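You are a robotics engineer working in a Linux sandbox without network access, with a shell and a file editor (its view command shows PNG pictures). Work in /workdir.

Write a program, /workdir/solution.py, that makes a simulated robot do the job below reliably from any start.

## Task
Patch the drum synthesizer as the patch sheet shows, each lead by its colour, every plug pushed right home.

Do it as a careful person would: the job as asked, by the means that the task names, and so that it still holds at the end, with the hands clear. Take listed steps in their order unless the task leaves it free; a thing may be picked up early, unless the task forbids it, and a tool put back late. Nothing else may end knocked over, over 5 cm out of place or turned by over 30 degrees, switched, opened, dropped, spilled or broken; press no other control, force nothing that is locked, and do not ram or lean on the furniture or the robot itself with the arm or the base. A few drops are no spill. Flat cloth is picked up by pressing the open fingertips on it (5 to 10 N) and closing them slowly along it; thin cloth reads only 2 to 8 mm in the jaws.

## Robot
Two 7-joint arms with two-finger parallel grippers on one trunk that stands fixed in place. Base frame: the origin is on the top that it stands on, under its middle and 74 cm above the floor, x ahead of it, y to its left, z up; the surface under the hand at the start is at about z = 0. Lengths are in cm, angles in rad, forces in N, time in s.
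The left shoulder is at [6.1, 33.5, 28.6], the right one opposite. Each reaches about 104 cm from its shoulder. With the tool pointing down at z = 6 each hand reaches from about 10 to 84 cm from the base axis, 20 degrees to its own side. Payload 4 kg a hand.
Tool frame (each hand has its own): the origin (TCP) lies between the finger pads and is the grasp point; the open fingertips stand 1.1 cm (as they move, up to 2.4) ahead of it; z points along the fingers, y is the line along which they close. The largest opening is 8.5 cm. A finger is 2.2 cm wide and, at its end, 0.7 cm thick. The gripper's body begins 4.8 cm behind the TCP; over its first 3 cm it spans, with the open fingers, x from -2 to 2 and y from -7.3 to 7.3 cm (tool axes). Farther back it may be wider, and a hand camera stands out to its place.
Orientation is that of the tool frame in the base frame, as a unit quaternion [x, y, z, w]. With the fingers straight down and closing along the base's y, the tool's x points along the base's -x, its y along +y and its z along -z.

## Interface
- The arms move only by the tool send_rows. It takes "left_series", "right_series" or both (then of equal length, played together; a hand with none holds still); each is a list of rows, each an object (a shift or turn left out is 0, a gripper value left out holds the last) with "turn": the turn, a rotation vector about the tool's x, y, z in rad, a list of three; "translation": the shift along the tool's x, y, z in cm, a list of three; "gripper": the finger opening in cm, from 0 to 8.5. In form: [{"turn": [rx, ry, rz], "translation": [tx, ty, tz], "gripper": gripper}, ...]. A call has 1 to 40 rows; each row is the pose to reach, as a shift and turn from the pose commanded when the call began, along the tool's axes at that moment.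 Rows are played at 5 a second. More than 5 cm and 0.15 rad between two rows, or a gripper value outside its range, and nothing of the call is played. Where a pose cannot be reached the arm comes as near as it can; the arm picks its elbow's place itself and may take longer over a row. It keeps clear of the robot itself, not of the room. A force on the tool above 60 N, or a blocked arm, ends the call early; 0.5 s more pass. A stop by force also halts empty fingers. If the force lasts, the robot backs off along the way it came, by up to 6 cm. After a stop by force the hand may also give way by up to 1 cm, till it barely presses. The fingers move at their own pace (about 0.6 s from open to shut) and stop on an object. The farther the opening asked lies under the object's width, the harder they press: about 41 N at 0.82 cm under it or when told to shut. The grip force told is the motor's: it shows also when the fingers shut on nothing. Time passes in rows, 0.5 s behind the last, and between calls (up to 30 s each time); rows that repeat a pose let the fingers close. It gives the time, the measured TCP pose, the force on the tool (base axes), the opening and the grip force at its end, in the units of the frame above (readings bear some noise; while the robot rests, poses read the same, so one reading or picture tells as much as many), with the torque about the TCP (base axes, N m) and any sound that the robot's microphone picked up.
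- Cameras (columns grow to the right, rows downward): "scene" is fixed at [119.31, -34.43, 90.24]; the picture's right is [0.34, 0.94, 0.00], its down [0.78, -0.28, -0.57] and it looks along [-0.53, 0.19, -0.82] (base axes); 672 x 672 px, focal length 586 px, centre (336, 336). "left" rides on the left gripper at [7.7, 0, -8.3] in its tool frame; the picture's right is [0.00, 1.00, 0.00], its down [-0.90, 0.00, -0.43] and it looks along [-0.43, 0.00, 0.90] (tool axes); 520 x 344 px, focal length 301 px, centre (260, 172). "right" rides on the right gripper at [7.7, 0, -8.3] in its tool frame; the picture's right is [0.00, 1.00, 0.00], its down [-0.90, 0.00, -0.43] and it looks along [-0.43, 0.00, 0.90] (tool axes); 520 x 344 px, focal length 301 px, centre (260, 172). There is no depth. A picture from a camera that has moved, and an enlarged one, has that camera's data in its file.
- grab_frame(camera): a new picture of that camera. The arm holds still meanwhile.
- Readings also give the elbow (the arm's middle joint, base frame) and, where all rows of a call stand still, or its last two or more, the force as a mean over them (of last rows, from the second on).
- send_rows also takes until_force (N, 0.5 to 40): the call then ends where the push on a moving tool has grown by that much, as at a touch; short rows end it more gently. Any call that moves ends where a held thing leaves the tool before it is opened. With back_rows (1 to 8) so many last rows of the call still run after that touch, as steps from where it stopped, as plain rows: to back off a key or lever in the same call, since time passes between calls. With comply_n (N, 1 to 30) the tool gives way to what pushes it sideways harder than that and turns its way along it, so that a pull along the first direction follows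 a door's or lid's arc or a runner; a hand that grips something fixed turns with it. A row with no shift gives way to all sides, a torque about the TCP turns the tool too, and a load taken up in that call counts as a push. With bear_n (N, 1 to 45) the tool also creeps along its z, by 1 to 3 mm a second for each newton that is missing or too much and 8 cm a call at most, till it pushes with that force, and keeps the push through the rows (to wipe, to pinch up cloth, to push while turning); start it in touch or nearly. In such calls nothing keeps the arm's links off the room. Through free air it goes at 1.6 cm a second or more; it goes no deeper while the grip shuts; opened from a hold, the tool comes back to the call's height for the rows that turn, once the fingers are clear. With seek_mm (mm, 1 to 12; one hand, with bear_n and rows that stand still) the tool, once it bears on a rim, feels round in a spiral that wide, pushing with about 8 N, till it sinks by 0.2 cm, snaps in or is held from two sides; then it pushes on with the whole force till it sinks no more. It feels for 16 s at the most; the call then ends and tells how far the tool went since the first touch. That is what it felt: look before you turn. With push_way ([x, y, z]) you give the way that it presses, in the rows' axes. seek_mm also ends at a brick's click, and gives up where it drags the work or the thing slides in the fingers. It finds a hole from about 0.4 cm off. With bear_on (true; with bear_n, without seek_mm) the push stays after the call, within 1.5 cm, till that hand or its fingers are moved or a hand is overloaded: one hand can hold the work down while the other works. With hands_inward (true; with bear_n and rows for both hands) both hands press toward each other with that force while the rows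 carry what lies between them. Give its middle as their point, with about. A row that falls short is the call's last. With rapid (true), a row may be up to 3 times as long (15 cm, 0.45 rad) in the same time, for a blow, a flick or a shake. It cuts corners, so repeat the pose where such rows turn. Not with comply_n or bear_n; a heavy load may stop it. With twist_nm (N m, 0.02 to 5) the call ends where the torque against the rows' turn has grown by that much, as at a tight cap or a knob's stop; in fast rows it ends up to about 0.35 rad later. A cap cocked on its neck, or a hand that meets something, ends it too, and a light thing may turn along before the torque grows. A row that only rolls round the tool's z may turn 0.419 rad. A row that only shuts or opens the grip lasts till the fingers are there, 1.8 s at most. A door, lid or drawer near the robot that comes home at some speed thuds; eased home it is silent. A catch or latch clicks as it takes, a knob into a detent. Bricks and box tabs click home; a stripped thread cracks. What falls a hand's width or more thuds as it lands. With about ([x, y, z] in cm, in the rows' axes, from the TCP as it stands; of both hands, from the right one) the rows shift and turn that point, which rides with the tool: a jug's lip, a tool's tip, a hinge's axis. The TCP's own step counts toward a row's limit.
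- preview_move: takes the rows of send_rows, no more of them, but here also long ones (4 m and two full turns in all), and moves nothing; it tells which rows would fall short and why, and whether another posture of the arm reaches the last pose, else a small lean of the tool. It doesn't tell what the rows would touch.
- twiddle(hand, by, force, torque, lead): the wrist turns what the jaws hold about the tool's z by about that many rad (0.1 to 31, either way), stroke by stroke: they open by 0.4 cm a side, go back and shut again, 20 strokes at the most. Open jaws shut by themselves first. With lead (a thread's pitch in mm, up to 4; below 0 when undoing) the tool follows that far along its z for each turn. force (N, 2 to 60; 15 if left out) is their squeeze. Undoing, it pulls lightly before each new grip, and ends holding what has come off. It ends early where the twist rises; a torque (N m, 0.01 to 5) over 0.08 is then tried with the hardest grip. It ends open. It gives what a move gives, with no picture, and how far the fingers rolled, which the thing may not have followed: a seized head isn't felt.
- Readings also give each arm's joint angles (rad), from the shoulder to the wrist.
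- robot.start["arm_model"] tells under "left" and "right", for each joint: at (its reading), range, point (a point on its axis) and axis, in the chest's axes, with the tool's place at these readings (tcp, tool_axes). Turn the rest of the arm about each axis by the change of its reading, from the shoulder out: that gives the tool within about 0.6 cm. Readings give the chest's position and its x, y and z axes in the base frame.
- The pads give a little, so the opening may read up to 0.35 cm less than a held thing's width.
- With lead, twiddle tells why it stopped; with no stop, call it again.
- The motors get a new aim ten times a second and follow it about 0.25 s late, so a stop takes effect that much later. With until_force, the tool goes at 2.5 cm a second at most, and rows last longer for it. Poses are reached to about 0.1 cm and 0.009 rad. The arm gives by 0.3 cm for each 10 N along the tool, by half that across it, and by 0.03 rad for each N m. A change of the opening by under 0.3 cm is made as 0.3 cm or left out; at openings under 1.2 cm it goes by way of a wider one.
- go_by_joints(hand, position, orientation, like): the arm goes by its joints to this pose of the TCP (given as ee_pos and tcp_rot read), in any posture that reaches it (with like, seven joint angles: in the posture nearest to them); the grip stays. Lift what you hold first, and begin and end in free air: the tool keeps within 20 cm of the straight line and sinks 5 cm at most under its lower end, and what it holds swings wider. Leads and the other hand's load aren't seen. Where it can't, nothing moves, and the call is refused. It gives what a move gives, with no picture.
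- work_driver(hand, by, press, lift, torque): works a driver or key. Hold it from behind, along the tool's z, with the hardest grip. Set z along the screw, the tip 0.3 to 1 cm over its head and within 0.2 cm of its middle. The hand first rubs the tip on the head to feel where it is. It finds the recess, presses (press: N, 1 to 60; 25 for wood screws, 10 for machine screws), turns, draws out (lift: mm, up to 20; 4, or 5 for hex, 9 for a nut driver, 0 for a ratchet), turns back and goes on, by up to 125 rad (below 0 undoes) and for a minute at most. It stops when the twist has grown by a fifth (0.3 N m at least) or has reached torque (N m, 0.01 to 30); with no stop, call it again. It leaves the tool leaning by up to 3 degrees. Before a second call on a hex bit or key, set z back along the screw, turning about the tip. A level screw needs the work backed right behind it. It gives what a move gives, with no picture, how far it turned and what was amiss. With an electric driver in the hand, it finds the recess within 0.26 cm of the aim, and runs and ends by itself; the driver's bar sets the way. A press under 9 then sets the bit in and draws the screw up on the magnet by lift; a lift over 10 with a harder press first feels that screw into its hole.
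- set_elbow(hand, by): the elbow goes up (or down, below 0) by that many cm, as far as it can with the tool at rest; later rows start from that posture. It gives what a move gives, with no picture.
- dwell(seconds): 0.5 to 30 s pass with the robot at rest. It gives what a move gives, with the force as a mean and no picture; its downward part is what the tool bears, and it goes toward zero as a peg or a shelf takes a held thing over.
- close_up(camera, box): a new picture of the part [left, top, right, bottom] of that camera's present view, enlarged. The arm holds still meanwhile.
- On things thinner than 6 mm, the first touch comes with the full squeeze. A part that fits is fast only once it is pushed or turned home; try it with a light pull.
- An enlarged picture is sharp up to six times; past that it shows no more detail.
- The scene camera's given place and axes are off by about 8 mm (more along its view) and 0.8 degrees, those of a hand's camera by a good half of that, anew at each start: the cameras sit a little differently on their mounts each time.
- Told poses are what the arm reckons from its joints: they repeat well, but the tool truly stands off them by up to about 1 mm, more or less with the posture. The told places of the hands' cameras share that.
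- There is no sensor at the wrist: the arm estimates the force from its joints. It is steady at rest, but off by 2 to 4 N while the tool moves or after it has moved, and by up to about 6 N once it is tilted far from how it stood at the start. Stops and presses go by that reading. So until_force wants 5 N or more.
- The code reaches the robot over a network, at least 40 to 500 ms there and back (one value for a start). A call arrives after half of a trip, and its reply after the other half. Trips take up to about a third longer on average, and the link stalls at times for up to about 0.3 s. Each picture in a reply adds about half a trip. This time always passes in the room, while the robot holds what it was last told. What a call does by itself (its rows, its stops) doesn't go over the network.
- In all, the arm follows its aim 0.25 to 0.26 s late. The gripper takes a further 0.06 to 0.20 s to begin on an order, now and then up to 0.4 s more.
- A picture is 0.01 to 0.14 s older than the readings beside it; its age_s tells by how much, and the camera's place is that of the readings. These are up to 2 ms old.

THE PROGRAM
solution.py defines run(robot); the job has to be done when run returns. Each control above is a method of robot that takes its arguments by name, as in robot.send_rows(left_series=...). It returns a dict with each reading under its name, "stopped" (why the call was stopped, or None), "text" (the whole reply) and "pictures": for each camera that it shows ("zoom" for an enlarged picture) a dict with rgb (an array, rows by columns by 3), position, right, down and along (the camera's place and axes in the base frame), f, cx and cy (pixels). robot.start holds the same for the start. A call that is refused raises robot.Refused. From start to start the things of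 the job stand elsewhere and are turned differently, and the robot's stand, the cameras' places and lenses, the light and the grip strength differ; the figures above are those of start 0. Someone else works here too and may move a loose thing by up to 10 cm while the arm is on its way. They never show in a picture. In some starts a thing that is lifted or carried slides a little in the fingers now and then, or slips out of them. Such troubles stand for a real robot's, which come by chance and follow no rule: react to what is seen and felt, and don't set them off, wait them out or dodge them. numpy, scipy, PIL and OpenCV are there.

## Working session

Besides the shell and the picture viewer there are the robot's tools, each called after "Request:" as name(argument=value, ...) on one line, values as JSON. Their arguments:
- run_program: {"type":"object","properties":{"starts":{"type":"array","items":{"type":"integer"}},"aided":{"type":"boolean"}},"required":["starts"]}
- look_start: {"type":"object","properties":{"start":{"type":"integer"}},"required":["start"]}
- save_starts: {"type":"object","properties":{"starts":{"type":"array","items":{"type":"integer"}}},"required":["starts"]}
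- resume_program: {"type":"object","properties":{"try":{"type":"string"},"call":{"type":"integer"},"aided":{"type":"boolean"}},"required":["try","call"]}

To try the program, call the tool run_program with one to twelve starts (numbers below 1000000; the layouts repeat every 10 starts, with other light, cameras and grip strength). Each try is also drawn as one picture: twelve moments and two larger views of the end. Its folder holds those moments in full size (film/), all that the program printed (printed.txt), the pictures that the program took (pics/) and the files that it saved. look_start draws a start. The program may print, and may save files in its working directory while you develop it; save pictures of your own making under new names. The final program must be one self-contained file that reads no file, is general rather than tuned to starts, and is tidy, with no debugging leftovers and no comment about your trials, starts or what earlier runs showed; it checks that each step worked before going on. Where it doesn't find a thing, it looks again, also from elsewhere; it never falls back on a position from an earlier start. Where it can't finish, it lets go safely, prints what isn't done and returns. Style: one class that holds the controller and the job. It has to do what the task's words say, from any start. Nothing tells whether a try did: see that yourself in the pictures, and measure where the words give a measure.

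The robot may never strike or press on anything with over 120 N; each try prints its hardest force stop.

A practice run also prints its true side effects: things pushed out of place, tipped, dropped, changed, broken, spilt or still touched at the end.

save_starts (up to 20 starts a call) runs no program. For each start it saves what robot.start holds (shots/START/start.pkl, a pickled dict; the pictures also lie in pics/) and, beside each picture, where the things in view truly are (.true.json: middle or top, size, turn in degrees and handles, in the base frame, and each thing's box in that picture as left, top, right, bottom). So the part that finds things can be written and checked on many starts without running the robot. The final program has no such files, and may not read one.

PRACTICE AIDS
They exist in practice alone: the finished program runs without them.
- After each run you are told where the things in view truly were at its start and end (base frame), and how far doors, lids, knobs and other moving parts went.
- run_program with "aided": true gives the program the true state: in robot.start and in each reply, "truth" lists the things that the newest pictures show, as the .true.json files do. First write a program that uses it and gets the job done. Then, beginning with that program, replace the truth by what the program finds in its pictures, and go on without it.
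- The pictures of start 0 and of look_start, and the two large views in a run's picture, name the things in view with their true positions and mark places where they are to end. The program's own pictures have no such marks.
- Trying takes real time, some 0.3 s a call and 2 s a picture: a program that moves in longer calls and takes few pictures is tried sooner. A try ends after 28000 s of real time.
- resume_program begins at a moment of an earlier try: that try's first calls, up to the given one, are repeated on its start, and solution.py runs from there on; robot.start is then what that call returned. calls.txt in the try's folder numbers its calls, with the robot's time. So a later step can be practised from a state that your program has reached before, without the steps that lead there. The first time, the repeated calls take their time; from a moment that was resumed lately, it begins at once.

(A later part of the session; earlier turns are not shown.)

```bash
cd /workdir && wc -l src/*.py && cat src/1_head.py src/2_init.py
```

```text
  192 src/1_head.py
   19 src/2_init.py
  283 src/3_move.py
  331 src/4_see.py
  402 src/5_job.py
 1227 total
"""Patch the drum synthesizer as its patch sheet shows.

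Each plug is picked up by its barrel, stood up in the fingers against the synthesizer's front
edge, measured there with the hand camera and pushed into its jack until it snaps home.
Lengths are in cm and angles in rad. A pose is a pair (position, axes as columns).
"""
from types import SimpleNamespace

import cv2
import numpy as np
from scipy.optimize import least_squares
from scipy.spatial.transform import Rotation

HANDS = ('left', 'right')
UP = np.array([0., 0., 1.])
DEG = np.pi / 180

# A plug, from its shoulder (where the pin leaves the barrel), and its cable.
PIN, BARREL, RELIEF, CABLE = 3.0, 3.4, 1.25, 45.
RADIUS, LYING = 0.7, 0.67
# Points on one side of its outline: behind the shoulder, to the side, round the end; outward to the side, ahead.
BODY_OUTLINE = np.array([*((s, RADIUS, 0, 1, 0) for s in (0.3, 0.7, 1.2, 1.8, 2.4, 3.0)),
                         (3.85, 0.45, 0, 1, 0), (4.15, 0.4, 0, 1, 0), (4.45, 0.36, 0, 1, 0),
                         (0.02, 0.4, 0.5, 0.1, 1), (0.02, 0.46, 0.44, 0.1, 1), (0.02, 0.52, 0.37, 0.2, 1),
                         (3.38, 0.57, -0.34, 0.3, -0.95), (3.36, 0.62, -0.26, 0.4, -0.9), (4.65, 0.28, -0.19, 0.3, -0.95)])
PIN_OUTLINE = np.array([(-0.8, 0.32, 0, 1, 0), (-1.7, 0.32, 0, 1, 0), (-2.4, 0.32, 0, 1, 0),
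                        (-2.95, 0.04, 0.18, 0, 1), (-2.95, 0.12, 0.14, 0.2, 1)])
HUES = {'red': 2., 'orange': 25., 'yellow': 50., 'green': 132., 'blue': 220.}
COLOURS = (*HUES, 'white')

# The synthesizer, from the middle of its jacks: x along the rows, y to the back, z up.
JACKS = np.array([[3.83 * (k - 3.5), y, 0.] for y in (3.25, -3.25) for k in range(8)])
FRONT, BACK, END, HEIGHT, MAT = -7.87, 11.2, 17.2, 5.6, 1.1
MAT_SIZE = np.array([68., 36.])
SYNTH_PARTS = (((-END, FRONT, -9), (END, BACK, 0)), ((-6, 7.3, 0), (14.5, 9.9, 2)),
               ((-END, FRONT - 0.4, -9), (1.4 - END, BACK, 0.4)), ((END - 1.4, FRONT - 0.4, -9), (END, BACK, 0.4)))

# The sheet, from the middle of its foot: x to the right, y up the paper.
SHEET_SIZE, SHEET_LEAN = np.array([42., 29.7]), 32 * DEG
MARKS = np.array([[4.84 * (k - 3.5), y] for y in (21.85, 14.15) for k in range(8)])

# The gripper, in the tool frame. Sections of the fingers: z, half width in x, thickness in y.
PAD, TIP = 1.1, 2.43
SECTIONS = ((TIP, PAD, 0.68), (1.75, PAD, 1.35), (0.7, PAD, 1.35), (-0.4, PAD, 1.35), (-1.5, 1.4, 1.45),
            (-2.1, 1.4, 2.85), (-3.6, 1.75, 3.9), (-5.1, 1.75, 4.9), (-6.6, 1.75, 5.95), (-8.4, 2., 5.95))
BALLS = np.array([[0, 0, -6.8, 2], [0, 0, -12.5, 4.3], [0, 0, -17, 4.8], [0, 0, -22, 4.8], [-3.7, 0, -10.3, 2.6],
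                  [8.2, 0, -10, 2.2], [5.5, 2.2, -15.4, 3.2], [5.5, -2.2, -15.4, 3.2]])
HOOKS = np.array([[0, 0, TIP], [0, 6.6, -6.6], [0, -6.6, -6.6], [10, 0, -8.4]])
GRIP_AT, AJAR = 1.3, 2.4
SIGHT = np.array([-0.3, 0, 0.954])
REST = -0.12, 0, 1.35, 0, 1.95


def unit(v):
    v = np.asarray(v, float)
    return v / np.maximum(np.linalg.norm(v, axis=-1, keepdims=True), 1e-9)


def length(v):
    return np.sqrt(np.einsum('...i,...i', v, v))


def dot(a, b):
    return (a * b).sum(-1, keepdims=True)


def apply(R, v):
    return (R @ np.asarray(v, float)[..., None])[..., 0]


def turn(axis, angle):
    """Rotation matrices about unit axes."""
    K = np.cross(np.eye(3), np.asarray(axis, float)[..., None, :])
    angle = np.asarray(angle, float)[..., None, None]
    return np.eye(3) + np.sin(angle) * K + (1 - np.cos(angle)) * (K @ K)


def heading(yaw, pitch=0.):
    yaw, pitch = np.broadcast_arrays(yaw, pitch)
    return np.stack([np.cos(yaw) * np.cos(pitch), np.sin(yaw) * np.cos(pitch), np.sin(pitch)], -1)


def axes(z, x):
    """The frame with this z whose x is as near to the given one as can be."""
    z, x = np.broadcast_arrays(unit(z), x)
    x = unit(x - z * dot(x, z))
    return np.stack([x, np.cross(z, x), z], -1)


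def tool(yaw, tilt):
    """Tool axes with x towards yaw and the fingers tilted that way from straight down."""
    return axes(heading(yaw, tilt - np.pi / 2), heading(yaw, tilt))


def bearing(v):
    return np.arctan2(v[..., 1], v[..., 0])


def grid(*values):
    return [g.ravel() for g in np.meshgrid(*values, indexing='ij')]


def ramp(x, low, high):
    return np.clip((x - low) / (high - low), 0, 1)


def box_distance(points, low, high):
    out = np.maximum(np.asarray(low) - points, points - np.asarray(high))
    return length(np.maximum(out, 0)) + np.minimum(out.max(-1), 0)


def rod_distance(points, rods):
    """The distance to the nearest of some rods, each given by its two ends and its radius."""
    nearest = np.full(points.shape[:-1], np.inf)
    for a, b, radius in rods:
        along = np.clip((points - a) @ (b - a) / np.sum((b - a) ** 2), 0, 1)
        nearest = np.minimum(nearest, length(points - a - along[..., None] * (b - a)) - radius)
    return nearest


def project(view, points):
    d = (points - view.at) @ view.axes
    return view.centre + view.f * d[..., :2] / np.maximum(d[..., 2:], 0.1)


def rays(view, pixels):
    d = (np.asarray(pixels, float) - view.centre) / view.f
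    return unit(d @ view.axes[:, :2].T + view.axes[:, 2])


def at_height(view, pixels, z):
    ray = rays(view, pixels)
    return view.at + ray * (z - view.at[2]) / np.minimum(ray[..., 2:], -0.05)


def in_view(view, points, margin=0.):
    pixels = project(view, points)
    return np.all((pixels > margin) & (pixels < np.array(view.rgb.shape[1::-1]) - margin), -1)


def sample(image, pixels):
    flat = (pixels.reshape(len(pixels), -1, 2) - 0.5).astype(np.float32)
    values = cv2.remap(image, flat, None, cv2.INTER_LINEAR, borderMode=cv2.BORDER_REPLICATE)
    return values.reshape(pixels.shape[:-1] + image.shape[2:])


def flatten(view, image, middle, right, down, size, scale):
    """The image as it lies on a rectangle in space, at scale pixels a cm."""
    shape = np.round(np.asarray(size) * scale).astype(int)
    corner = middle - right * (shape[0] - 1) / 2 / scale - down * (shape[1] - 1) / 2 / scale
    lens = np.array([[view.f, 0, view.centre[0] - 0.5], [0, view.f, view.centre[1] - 0.5], [0, 0, 1]])
    warp = lens @ view.axes.T @ np.column_stack([right / scale, down / scale, corner - view.at])
    return cv2.warpPerspective(image, warp, tuple(shape), flags=cv2.INTER_LINEAR | cv2.WARP_INVERSE_MAP,
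                               borderMode=cv2.BORDER_REPLICATE)


def blur(image, sigma):
    return cv2.GaussianBlur(image, (0, 0), max(sigma, 0.3))


def peak(image):
    """The highest value and its place (column, row), to a fraction of a pixel."""
    row, col = np.unravel_index(image[1:-1, 1:-1].argmax(), np.subtract(image.shape, 2))
    near = image[row:row + 3, col:col + 3]
    shift = [np.clip((c - a) / max(4 * b - 2 * a - 2 * c, 1e-9), -0.5, 0.5) for a, b, c in (near[1], near[:, 1])]
    return near[1, 1], np.array([col, row]) + 1 + shift


def maximise(score, start, spread, rng, rounds=12, tries=300):
    """Cross-entropy search; score takes one candidate a row."""
    best, mean, cov = np.array(start, float), np.array(start, float), np.diag(np.square(spread))
    for _ in range(rounds):
        candidates = np.vstack([best, rng.multivariate_normal(mean, cov, tries)])
        values = score(candidates)
        elite = candidates[np.argsort(-values)[:tries // 10]]
        best, mean, cov = elite[0], elite.mean(0), 0.25 * cov + np.cov(elite.T)
    return best, values.max()


def make_plug(colour, shoulder, axis, score=0.):
    return SimpleNamespace(colour=colour, shoulder=shoulder, axis=axis, score=score)


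def behind(plug, distance):
    """The point of a plug's axis that far behind its shoulder."""
    return plug.shoulder - distance * plug.axis


class Setback(Exception):
    """A step did not work out."""


class Patcher:
    """The controller of both arms, and the job."""

    def __init__(self, robot):
        self.robot, self.readings = robot, robot.start
        self.rng = np.random.default_rng(0)
        self.arms = {hand: self.read_arm(hand) for hand in HANDS}
        self.aim = {hand: self.pose(hand) for hand in HANDS}
        self.hand, self.held, self.anchor = HANDS[0], None, None
        self.mount_error = {camera: np.zeros(6) for camera in ('scene', *HANDS)}
        self.first_view = {camera: self.make_view(camera, raw) for camera, raw in robot.start['pictures'].items()}
        self.mount = {}
        for hand in HANDS:
            (p, R), (at, turned) = self.pose(hand), self.first_view[hand].told
            self.mount[hand] = R.T @ (at - p), R.T @ turned
        self.synth = self.mat = self.sheet = self.portrait = None
        self.patch, self.seated, self.sounds = {}, set(), set()
        self.loose = {colour: [] for colour in COLOURS}
        self.setbacks = dict.fromkeys(COLOURS, 0)
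```

```bash
cd /workdir && cat src/3_move.py
```

```text
    # ------------------------------------------------------------------ controller

    def pose(self, hand=None):
        hand = hand or self.hand
        return (np.array(self.readings[hand + '_ee_pos'], float),
                Rotation.from_quat(self.readings[hand + '_tcp_rot']).as_matrix())

    def angles(self, hand=None):
        return np.array(self.readings[(hand or self.hand) + '_joint angles'], float)

    def opening(self):
        return self.readings[self.hand + '_gripper_width']

    def command(self, control, aim, **arguments):
        """Make a call that moves the working hand; tell whether it was stopped."""
        self.readings = control(**arguments)
        stopped = bool(self.readings['stopped'])
        self.aim[self.hand] = self.pose() if stopped or 'bear_n' in arguments else aim
        self.sounds.update(sound for sound in ('snap', 'pop') if sound in str(self.readings.get('heard')))
        if self.held and self.opening() < 0.15:
            self.held = None
            raise Setback('the plug slipped out of the fingers')
        return stopped

    def rows(self, poses, opening=None, **options):
        p, R = self.aim[self.hand]
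        grip = {} if opening is None else {'gripper': float(opening)}
        series = [{'translation': ((at - p) @ R).tolist(),
                   'turn': Rotation.from_matrix(R.T @ turned).as_rotvec().tolist(), **grip} for at, turned in poses]
        return self.command(self.robot.send_rows, poses[-1], **{self.hand + '_series': series}, **options)

    def grip(self, opening):
        self.rows([self.aim[self.hand]], opening)

    def slide(self, p, R=None, step=2.5, **options):
        """Go straight to a pose; tell whether something stopped the hand."""
        start, turned = self.aim[self.hand]
        spin = np.zeros(3) if R is None else Rotation.from_matrix(turned.T @ R).as_rotvec()
        count = int(max(length(p - start) / step, length(spin) / 0.1)) + 1
        poses = [(start + t * (p - start), turned @ turn(unit(spin), t * length(spin)))
                 for t in np.arange(1, count + 1) / count]
        return any(self.rows(poses[k:k + 40], **options) for k in range(0, count, 40))

    def move(self, p, R=None, **options):
        """Go straight to a pose through free air."""
        if self.slide(p, R, **options):
            raise Setback('the hand met something')
        if length(self.pose()[0] - p) > 1:
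            self.leap(self.angles(), self.pose())
            raise Setback('the arm fell short')

    def rise(self, by, **options):
        self.move(self.aim[self.hand][0] + by * UP, **options)

    def leap(self, q, pose=None, halvings=2):
        """Go by the joints; tell whether something stopped the arm."""
        p, R = pose or self.forward(q)[:2]
        try:
            return self.command(self.robot.go_by_joints, (p, R), hand=self.hand, position=p.tolist(),
                                orientation=Rotation.from_matrix(R).as_quat().tolist(), like=q.tolist())
        except self.robot.Refused:
            if not halvings:
                raise Setback('the arm has no way there') from None
            return self.leap((self.angles() + q) / 2, None, halvings - 1) or self.leap(q, pose, halvings - 1)

    def jump(self, q, pose=None):
        """Go by the joints in pieces: short ones among the cables, turning back if one of them pulls."""
        p, R, _ = self.forward(np.linspace(self.angles(), q, 12))
        among = bool(self.seated) and self.headroom(p, R).min() < -4
        sweep = length(np.diff(p[:, None] + HOOKS @ R.swapaxes(1, 2), axis=0)).sum(0).max()
        count = int(max(abs(q - self.angles())[:6].max() / 1.1, among * sweep / 14)) + 1
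        nodes = np.linspace(self.angles(), q, count + 1)
        for k in range(1, count + 1):
            stopped = self.leap(nodes[k], pose if k == count else None)
            if stopped or (among and length(np.array(self.readings[self.hand + '_wrist_force'])) > 15):
                self.leap(nodes[k - 1])
                raise Setback('the arm met something')

    def climb(self):
        """Rise out of the cables; if one hangs on the hand, back out from under it."""
        for dodge in np.array([180, 90, -90, -90, 90, 0]) * DEG:
            p, R = self.aim[self.hand]
            by = -self.headroom(p, R) if self.seated else 0
            if by < 1.5 or not self.slide(p + by * UP, until_force=10):
                return
            self.slide(self.aim[self.hand][0] - min(3, self.pose()[0][2] - p[2]) * UP)
            self.slide(self.aim[self.hand][0] + 6 * heading(bearing(R[:, 0]) + dodge), until_force=10)
        raise Setback('a cable holds the hand')

    # ------------------------------------------------------------------ kinematics

    def read_arm(self, hand):
        """The joints and the tool of an arm with all its angles at zero."""
        model, chest = self.robot.start['arm_model'][hand], np.array(self.robot.start['chest position'])
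        R, t, points, ways = np.eye(3), np.zeros(3), [], []
        for axis, point, angle in zip(unit(model['axis']), np.array(model['point']), model['at']):
            points.append(R @ point + t + chest)
            ways.append(R @ axis)
            back = turn(axis, -angle)
            R, t = R @ back, t + R @ (point - back @ point)
        tcp, turned = R @ model['tcp'] + t + chest, R @ np.transpose(model['tool_axes'])
        return SimpleNamespace(points=points, ways=ways, tcp=tcp, axes=axes(turned[:, 2], turned[:, 0]),
                               range=np.transpose(model['range']), shoulder=np.array([*points[0][:2], points[1][2]]),
                               links=np.diff([points[1][2], points[3][2], points[5][2], tcp[2]]))

    def forward(self, q, hand=None):
        """The tool's position and axes at these joint angles, and the places of the joints."""
        arm = self.arms[hand or self.hand]
        R, t, joints = np.eye(3), np.zeros(q.shape[:-1] + (3,)), []
        for point, way, angle in zip(arm.points, arm.ways, np.moveaxis(q, -1, 0)):
            joints.append(R @ point + t)
            R = R @ turn(way, angle)
            t = joints[-1] - R @ point
        return R @ arm.tcp + t, R @ arm.axes, np.stack(joints, -2)

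    def inverse(self, p, R, swing, flip):
        """Joint angles for a pose with the elbow swung from upright, as if the links had no offsets."""
        def euler(M, sign):
            return np.stack([np.arctan2(sign * M[..., 1, 2], sign * M[..., 0, 2]),
                             sign * np.arccos(np.clip(M[..., 2, 2], -1, 1)),
                             np.arctan2(sign * M[..., 2, 1], -sign * M[..., 2, 0])], -1)

        arm = self.arms[self.hand]
        upper, fore, hand = arm.links
        reach = p - hand * R[..., 2] - arm.shoulder
        far, way = np.clip(length(reach), upper - fore + 0.01, upper + fore - 0.01), unit(reach)
        bend = np.arccos((far ** 2 - upper ** 2 - fore ** 2) / (2 * upper * fore))
        rise = np.arccos((far ** 2 + upper ** 2 - fore ** 2) / (2 * far * upper))[..., None]
        side = unit(np.cross(UP, way))
        out = np.cos(swing)[..., None] * np.cross(way, side) + np.sin(swing)[..., None] * side
        frame = axes(np.cos(rise) * way + np.sin(rise) * out, way)
        one, other = euler(frame, 1), euler(frame, -1)
        shoulder = np.where(abs(one).sum(-1, keepdims=True) < abs(other).sum(-1, keepdims=True), one, other)
        wrist = euler((frame @ turn([0, 1, 0], bend)).swapaxes(-1, -2) @ R @ arm.axes.T, flip)
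        bend = np.broadcast_to(bend[..., None], wrist.shape)[..., :1]
        return np.concatenate([shoulder, bend, wrist], -1) * np.sign(np.sum(arm.ways, 1))

    # ------------------------------------------------------------------ room and ways

    def links(self, hand):
        """An arm as it stands now, as rods."""
        p, _, joints = self.forward(self.angles(hand), hand)
        corners = joints[1] * [1, 1, 0], joints[1], joints[3], joints[5], p
        return [(a, b, 6) for a, b in zip(corners, corners[1:])]

    def room(self, points):
        """How far points are from the synthesizer, the seated plugs, the sheet and the rest of the robot."""
        at = self.from_synth(points)
        rods = [(a, b, radius + 2) for a, b, radius in self.links(self.other_hand())[1:]]
        rods += [(0 * UP, 100 * UP, 6), *((arm.shoulder * [1, 1, 0], arm.shoulder, 6) for arm in self.arms.values())]
        gap = np.min([rod_distance(points, rods), self.sheet_distance(points), box_distance(at, *SYNTH_PARTS[0])], 0)
        near = box_distance(at, *SYNTH_PARTS[0]) < 9
        plugs = [(JACKS[jack], JACKS[jack] + BARREL * UP, RADIUS) for jack in self.seated]
        plugs += [(JACKS[jack], JACKS[jack] + (BARREL + RELIEF) * UP, 0.35) for jack in self.seated]
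        gap[near] = np.min([gap[near], rod_distance(at[near], plugs),
                            *(box_distance(at[near], *part) for part in SYNTH_PARTS[1:])], 0)
        return gap

    def headroom(self, p, R):
        """How far the gripper is over the highest that the cables of the seated plugs may stand."""
        points = self.from_synth(p[..., None, :] + HOOKS @ R.swapaxes(-1, -2))
        top = np.full(points.shape[:-1], 3.)
        for colour, jacks in self.patch.items():
            seated = list(self.seated.intersection(jacks))
            if seated and not (self.held and self.held.colour == colour):
                off = length(points[..., :2] - JACKS[seated, :2].mean(0))
                top = np.maximum(top, 11 + 7 * len(seated) - 0.04 * off ** 2)
        return (points[..., 2] - top).min(-1) - (3 if self.held else 0)

    def other_hand(self):
        return HANDS[self.hand == HANDS[0]]

    @staticmethod
    def hull(p, R, opening):
        """Balls that outline the gripper at these poses: their middles and their radii."""
        points = np.array([(x * wide, side * thick, z) for z, wide, thick in SECTIONS
                           for side in (-1, 1) for x in (-1, 0, 1)])
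        spread = np.sign(points[:, 1]) * np.interp(points[:, 2], (-8.4, -2), (0.1, 0.5))
        points = points + np.asarray(opening)[..., None, None] * spread[:, None] * [0, 1, 0]
        points = np.concatenate([points, np.broadcast_to(BALLS[:, :3], points.shape[:-2] + (len(BALLS), 3))], -2)
        return p[..., None, :] + points @ R.swapaxes(-1, -2), np.r_[np.zeros(len(spread)), BALLS[:, 3]]

    def hand_room(self, p, R, opening):
        points, radii = self.hull(p, R, opening)
        return (self.room(points) - radii).min(-1)

    def arm_room(self, joints):
        """The room round the links. They also stay well over the table and in front of the shoulders."""
        t = np.array([0, 0.25, 0.5, 0.75, 1])[:, None]
        elbow, wrist = joints[..., 3:4, :], joints[..., 5:6, :]
        points = np.concatenate([elbow + t * (wrist - elbow), elbow + 0.35 * (joints[..., 1:2, :] - elbow)], -2)
        back = max(self.from_synth(arm.shoulder)[1] for arm in self.arms.values()) + 15
        return np.min([self.room(points), points[..., 2] - 5, back - self.from_synth(points)[..., 1],
                       points[..., 0] + 18], 0).min(-1) - 5

    def postures(self, p, R):
        """For each chain of poses, the cost of the best posture to follow it in, and its first joint angles."""
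        swing, flip = grid(np.arange(-90, 91, 15) * DEG, (1, -1))
        p, R, aim, (low, high) = p[:, None], R[:, None], p[:, None], self.arms[self.hand].range
        for _ in range(3):
            q = self.inverse(aim, R, swing[:, None], flip[:, None])
            reached, _, joints = self.forward(q)
            aim = aim + p - reached
        margin, gap = np.minimum(q - low, high - q).min((2, 3)), self.arm_room(joints).min(2)
        good = (length(reached - p).max(2) < 0.4) & (margin > 0.08) & (gap > 1)
        good &= abs(np.diff(q, axis=2)).max((2, 3), initial=0) < 1.3
        way = abs(q[:, :, 0] - self.angles())
        cost = (0.4 * swing ** 2 + 1.5 * ramp(margin, 0.4, 0.08) ** 2 + ramp(gap, 5, 1) + 0.3 * (flip < 0)
                + 0.15 * way.max(-1) + 0.05 * way.sum(-1))
        cost = np.where(good, cost, np.inf)
        return cost.min(1), q[np.arange(len(q)), cost.argmin(1), 0]

    def choose(self, cost, R, *places):
        """The cheapest of many ways to lead the tool, with axes R, through places; None if none can be done."""
        chains, order, best = np.stack(places, 1), np.argsort(cost), None
        order = order[np.isfinite(cost[order])]
        for k in range(0, len(order), 40):
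            batch = order[k:k + 40]
            if best and best.cost < cost[batch[0]] + 0.3:
                break
            extra, q = self.postures(chains[batch], R[batch, None])
            i = (cost[batch] + extra).argmin()
            if cost[batch[i]] + extra[i] < (best.cost if best else np.inf):
                best = SimpleNamespace(cost=cost[batch[i]] + extra[i], index=batch[i], q=q[i], R=R[batch[i]],
                                       places=chains[batch[i]])
        return best

    def route(self, goal):
        """Postures that lead to the goal clear of everything, high over the leads, without straining a cable."""
        def margins(q):
            p, R, joints = self.forward(q)
            points, radii = self.hull(p, R, self.opening())
            if self.held:
                points[..., 1, :] = p + R @ behind(self.held, -PIN)
            points, radii = points[..., few, :], radii[few]
            hard = np.minimum(self.room(points), points[..., 2] - MAT) - radii
            slack = 0 * p[..., 0] if self.anchor is None else CABLE - 10 - length(p - self.anchor)
            return np.stack([np.minimum(hard.min(-1), self.arm_room(joints)), self.headroom(p, R), slack, lid - p[..., 2]], -1)

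        def shortfall(vias):
            nodes = np.clip(vias.reshape(len(vias), -1, 7), low + 0.1, high - 0.1)
            nodes = np.concatenate([np.tile(start, (len(nodes), 1, 1)), nodes, np.tile(goal, (len(nodes), 1, 1))], 1)
            legs = np.diff(nodes, axis=1)
            path = nodes[:, :-1, None] + np.linspace(0, 1, 15)[1:, None] * legs[:, :, None]
            return np.maximum(wanted - margins(path), 0).max((1, 2)), abs(legs).max(2).sum(1), nodes[0, 1:]

        def score(vias):
            short, way, _ = shortfall(vias)
            return -short @ [2, 0.4, 0.5, 0.3] - way

        start, (low, high) = self.angles(), self.arms[self.hand].range
        lid = 26 if self.held and self.anchor is None else 65
        few = np.r_[0, 1, 2, 3, 5, 30, 32, 33, 35, 48, 50, 51, 53, -len(BALLS):0]
        wanted = np.minimum([4, 0, 0, 0], margins(np.array([start, goal])).min(0) - 0.3)
        short, _, nodes = shortfall(np.zeros((1, 0)))
        for count in (1, 2):
            if np.all(short[0] < [1, 2, 3, 5]):
                break
            vias = np.linspace(start, goal, count + 2)[1:-1].ravel()
            spread = np.tile(0.3 + 0.2 * abs(goal - start), count)
            short, _, nodes = shortfall(maximise(score, vias, spread, self.rng, 6 * count, 100)[0][None])
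        if short[0, 0] > min(2.5, wanted[0]) or short[0, 2] > 8:
            raise Setback('there is no clear way')
        return nodes

    def travel(self, plan):
        """Go to the first pose of a plan."""
        if not plan:
            raise Setback('it is out of reach')
        if not self.held:
            self.climb()
        nodes = self.route(plan.q) if self.sheet else [plan.q]
        for node in nodes[:-1]:
            self.jump(node)
        self.jump(plan.q, (plan.places[0], plan.R))

    def rest(self, swing=0.):
        """Fold the working arm up, out of the way and out of the scene camera's view."""
        q = np.array([swing, *REST, np.copysign(np.pi / 2, self.angles()[6])])
        if abs(q - self.angles()).max() > 0.2:
            p, R, _ = self.forward(q)
            self.travel(SimpleNamespace(q=q, R=R, places=[p]))
```

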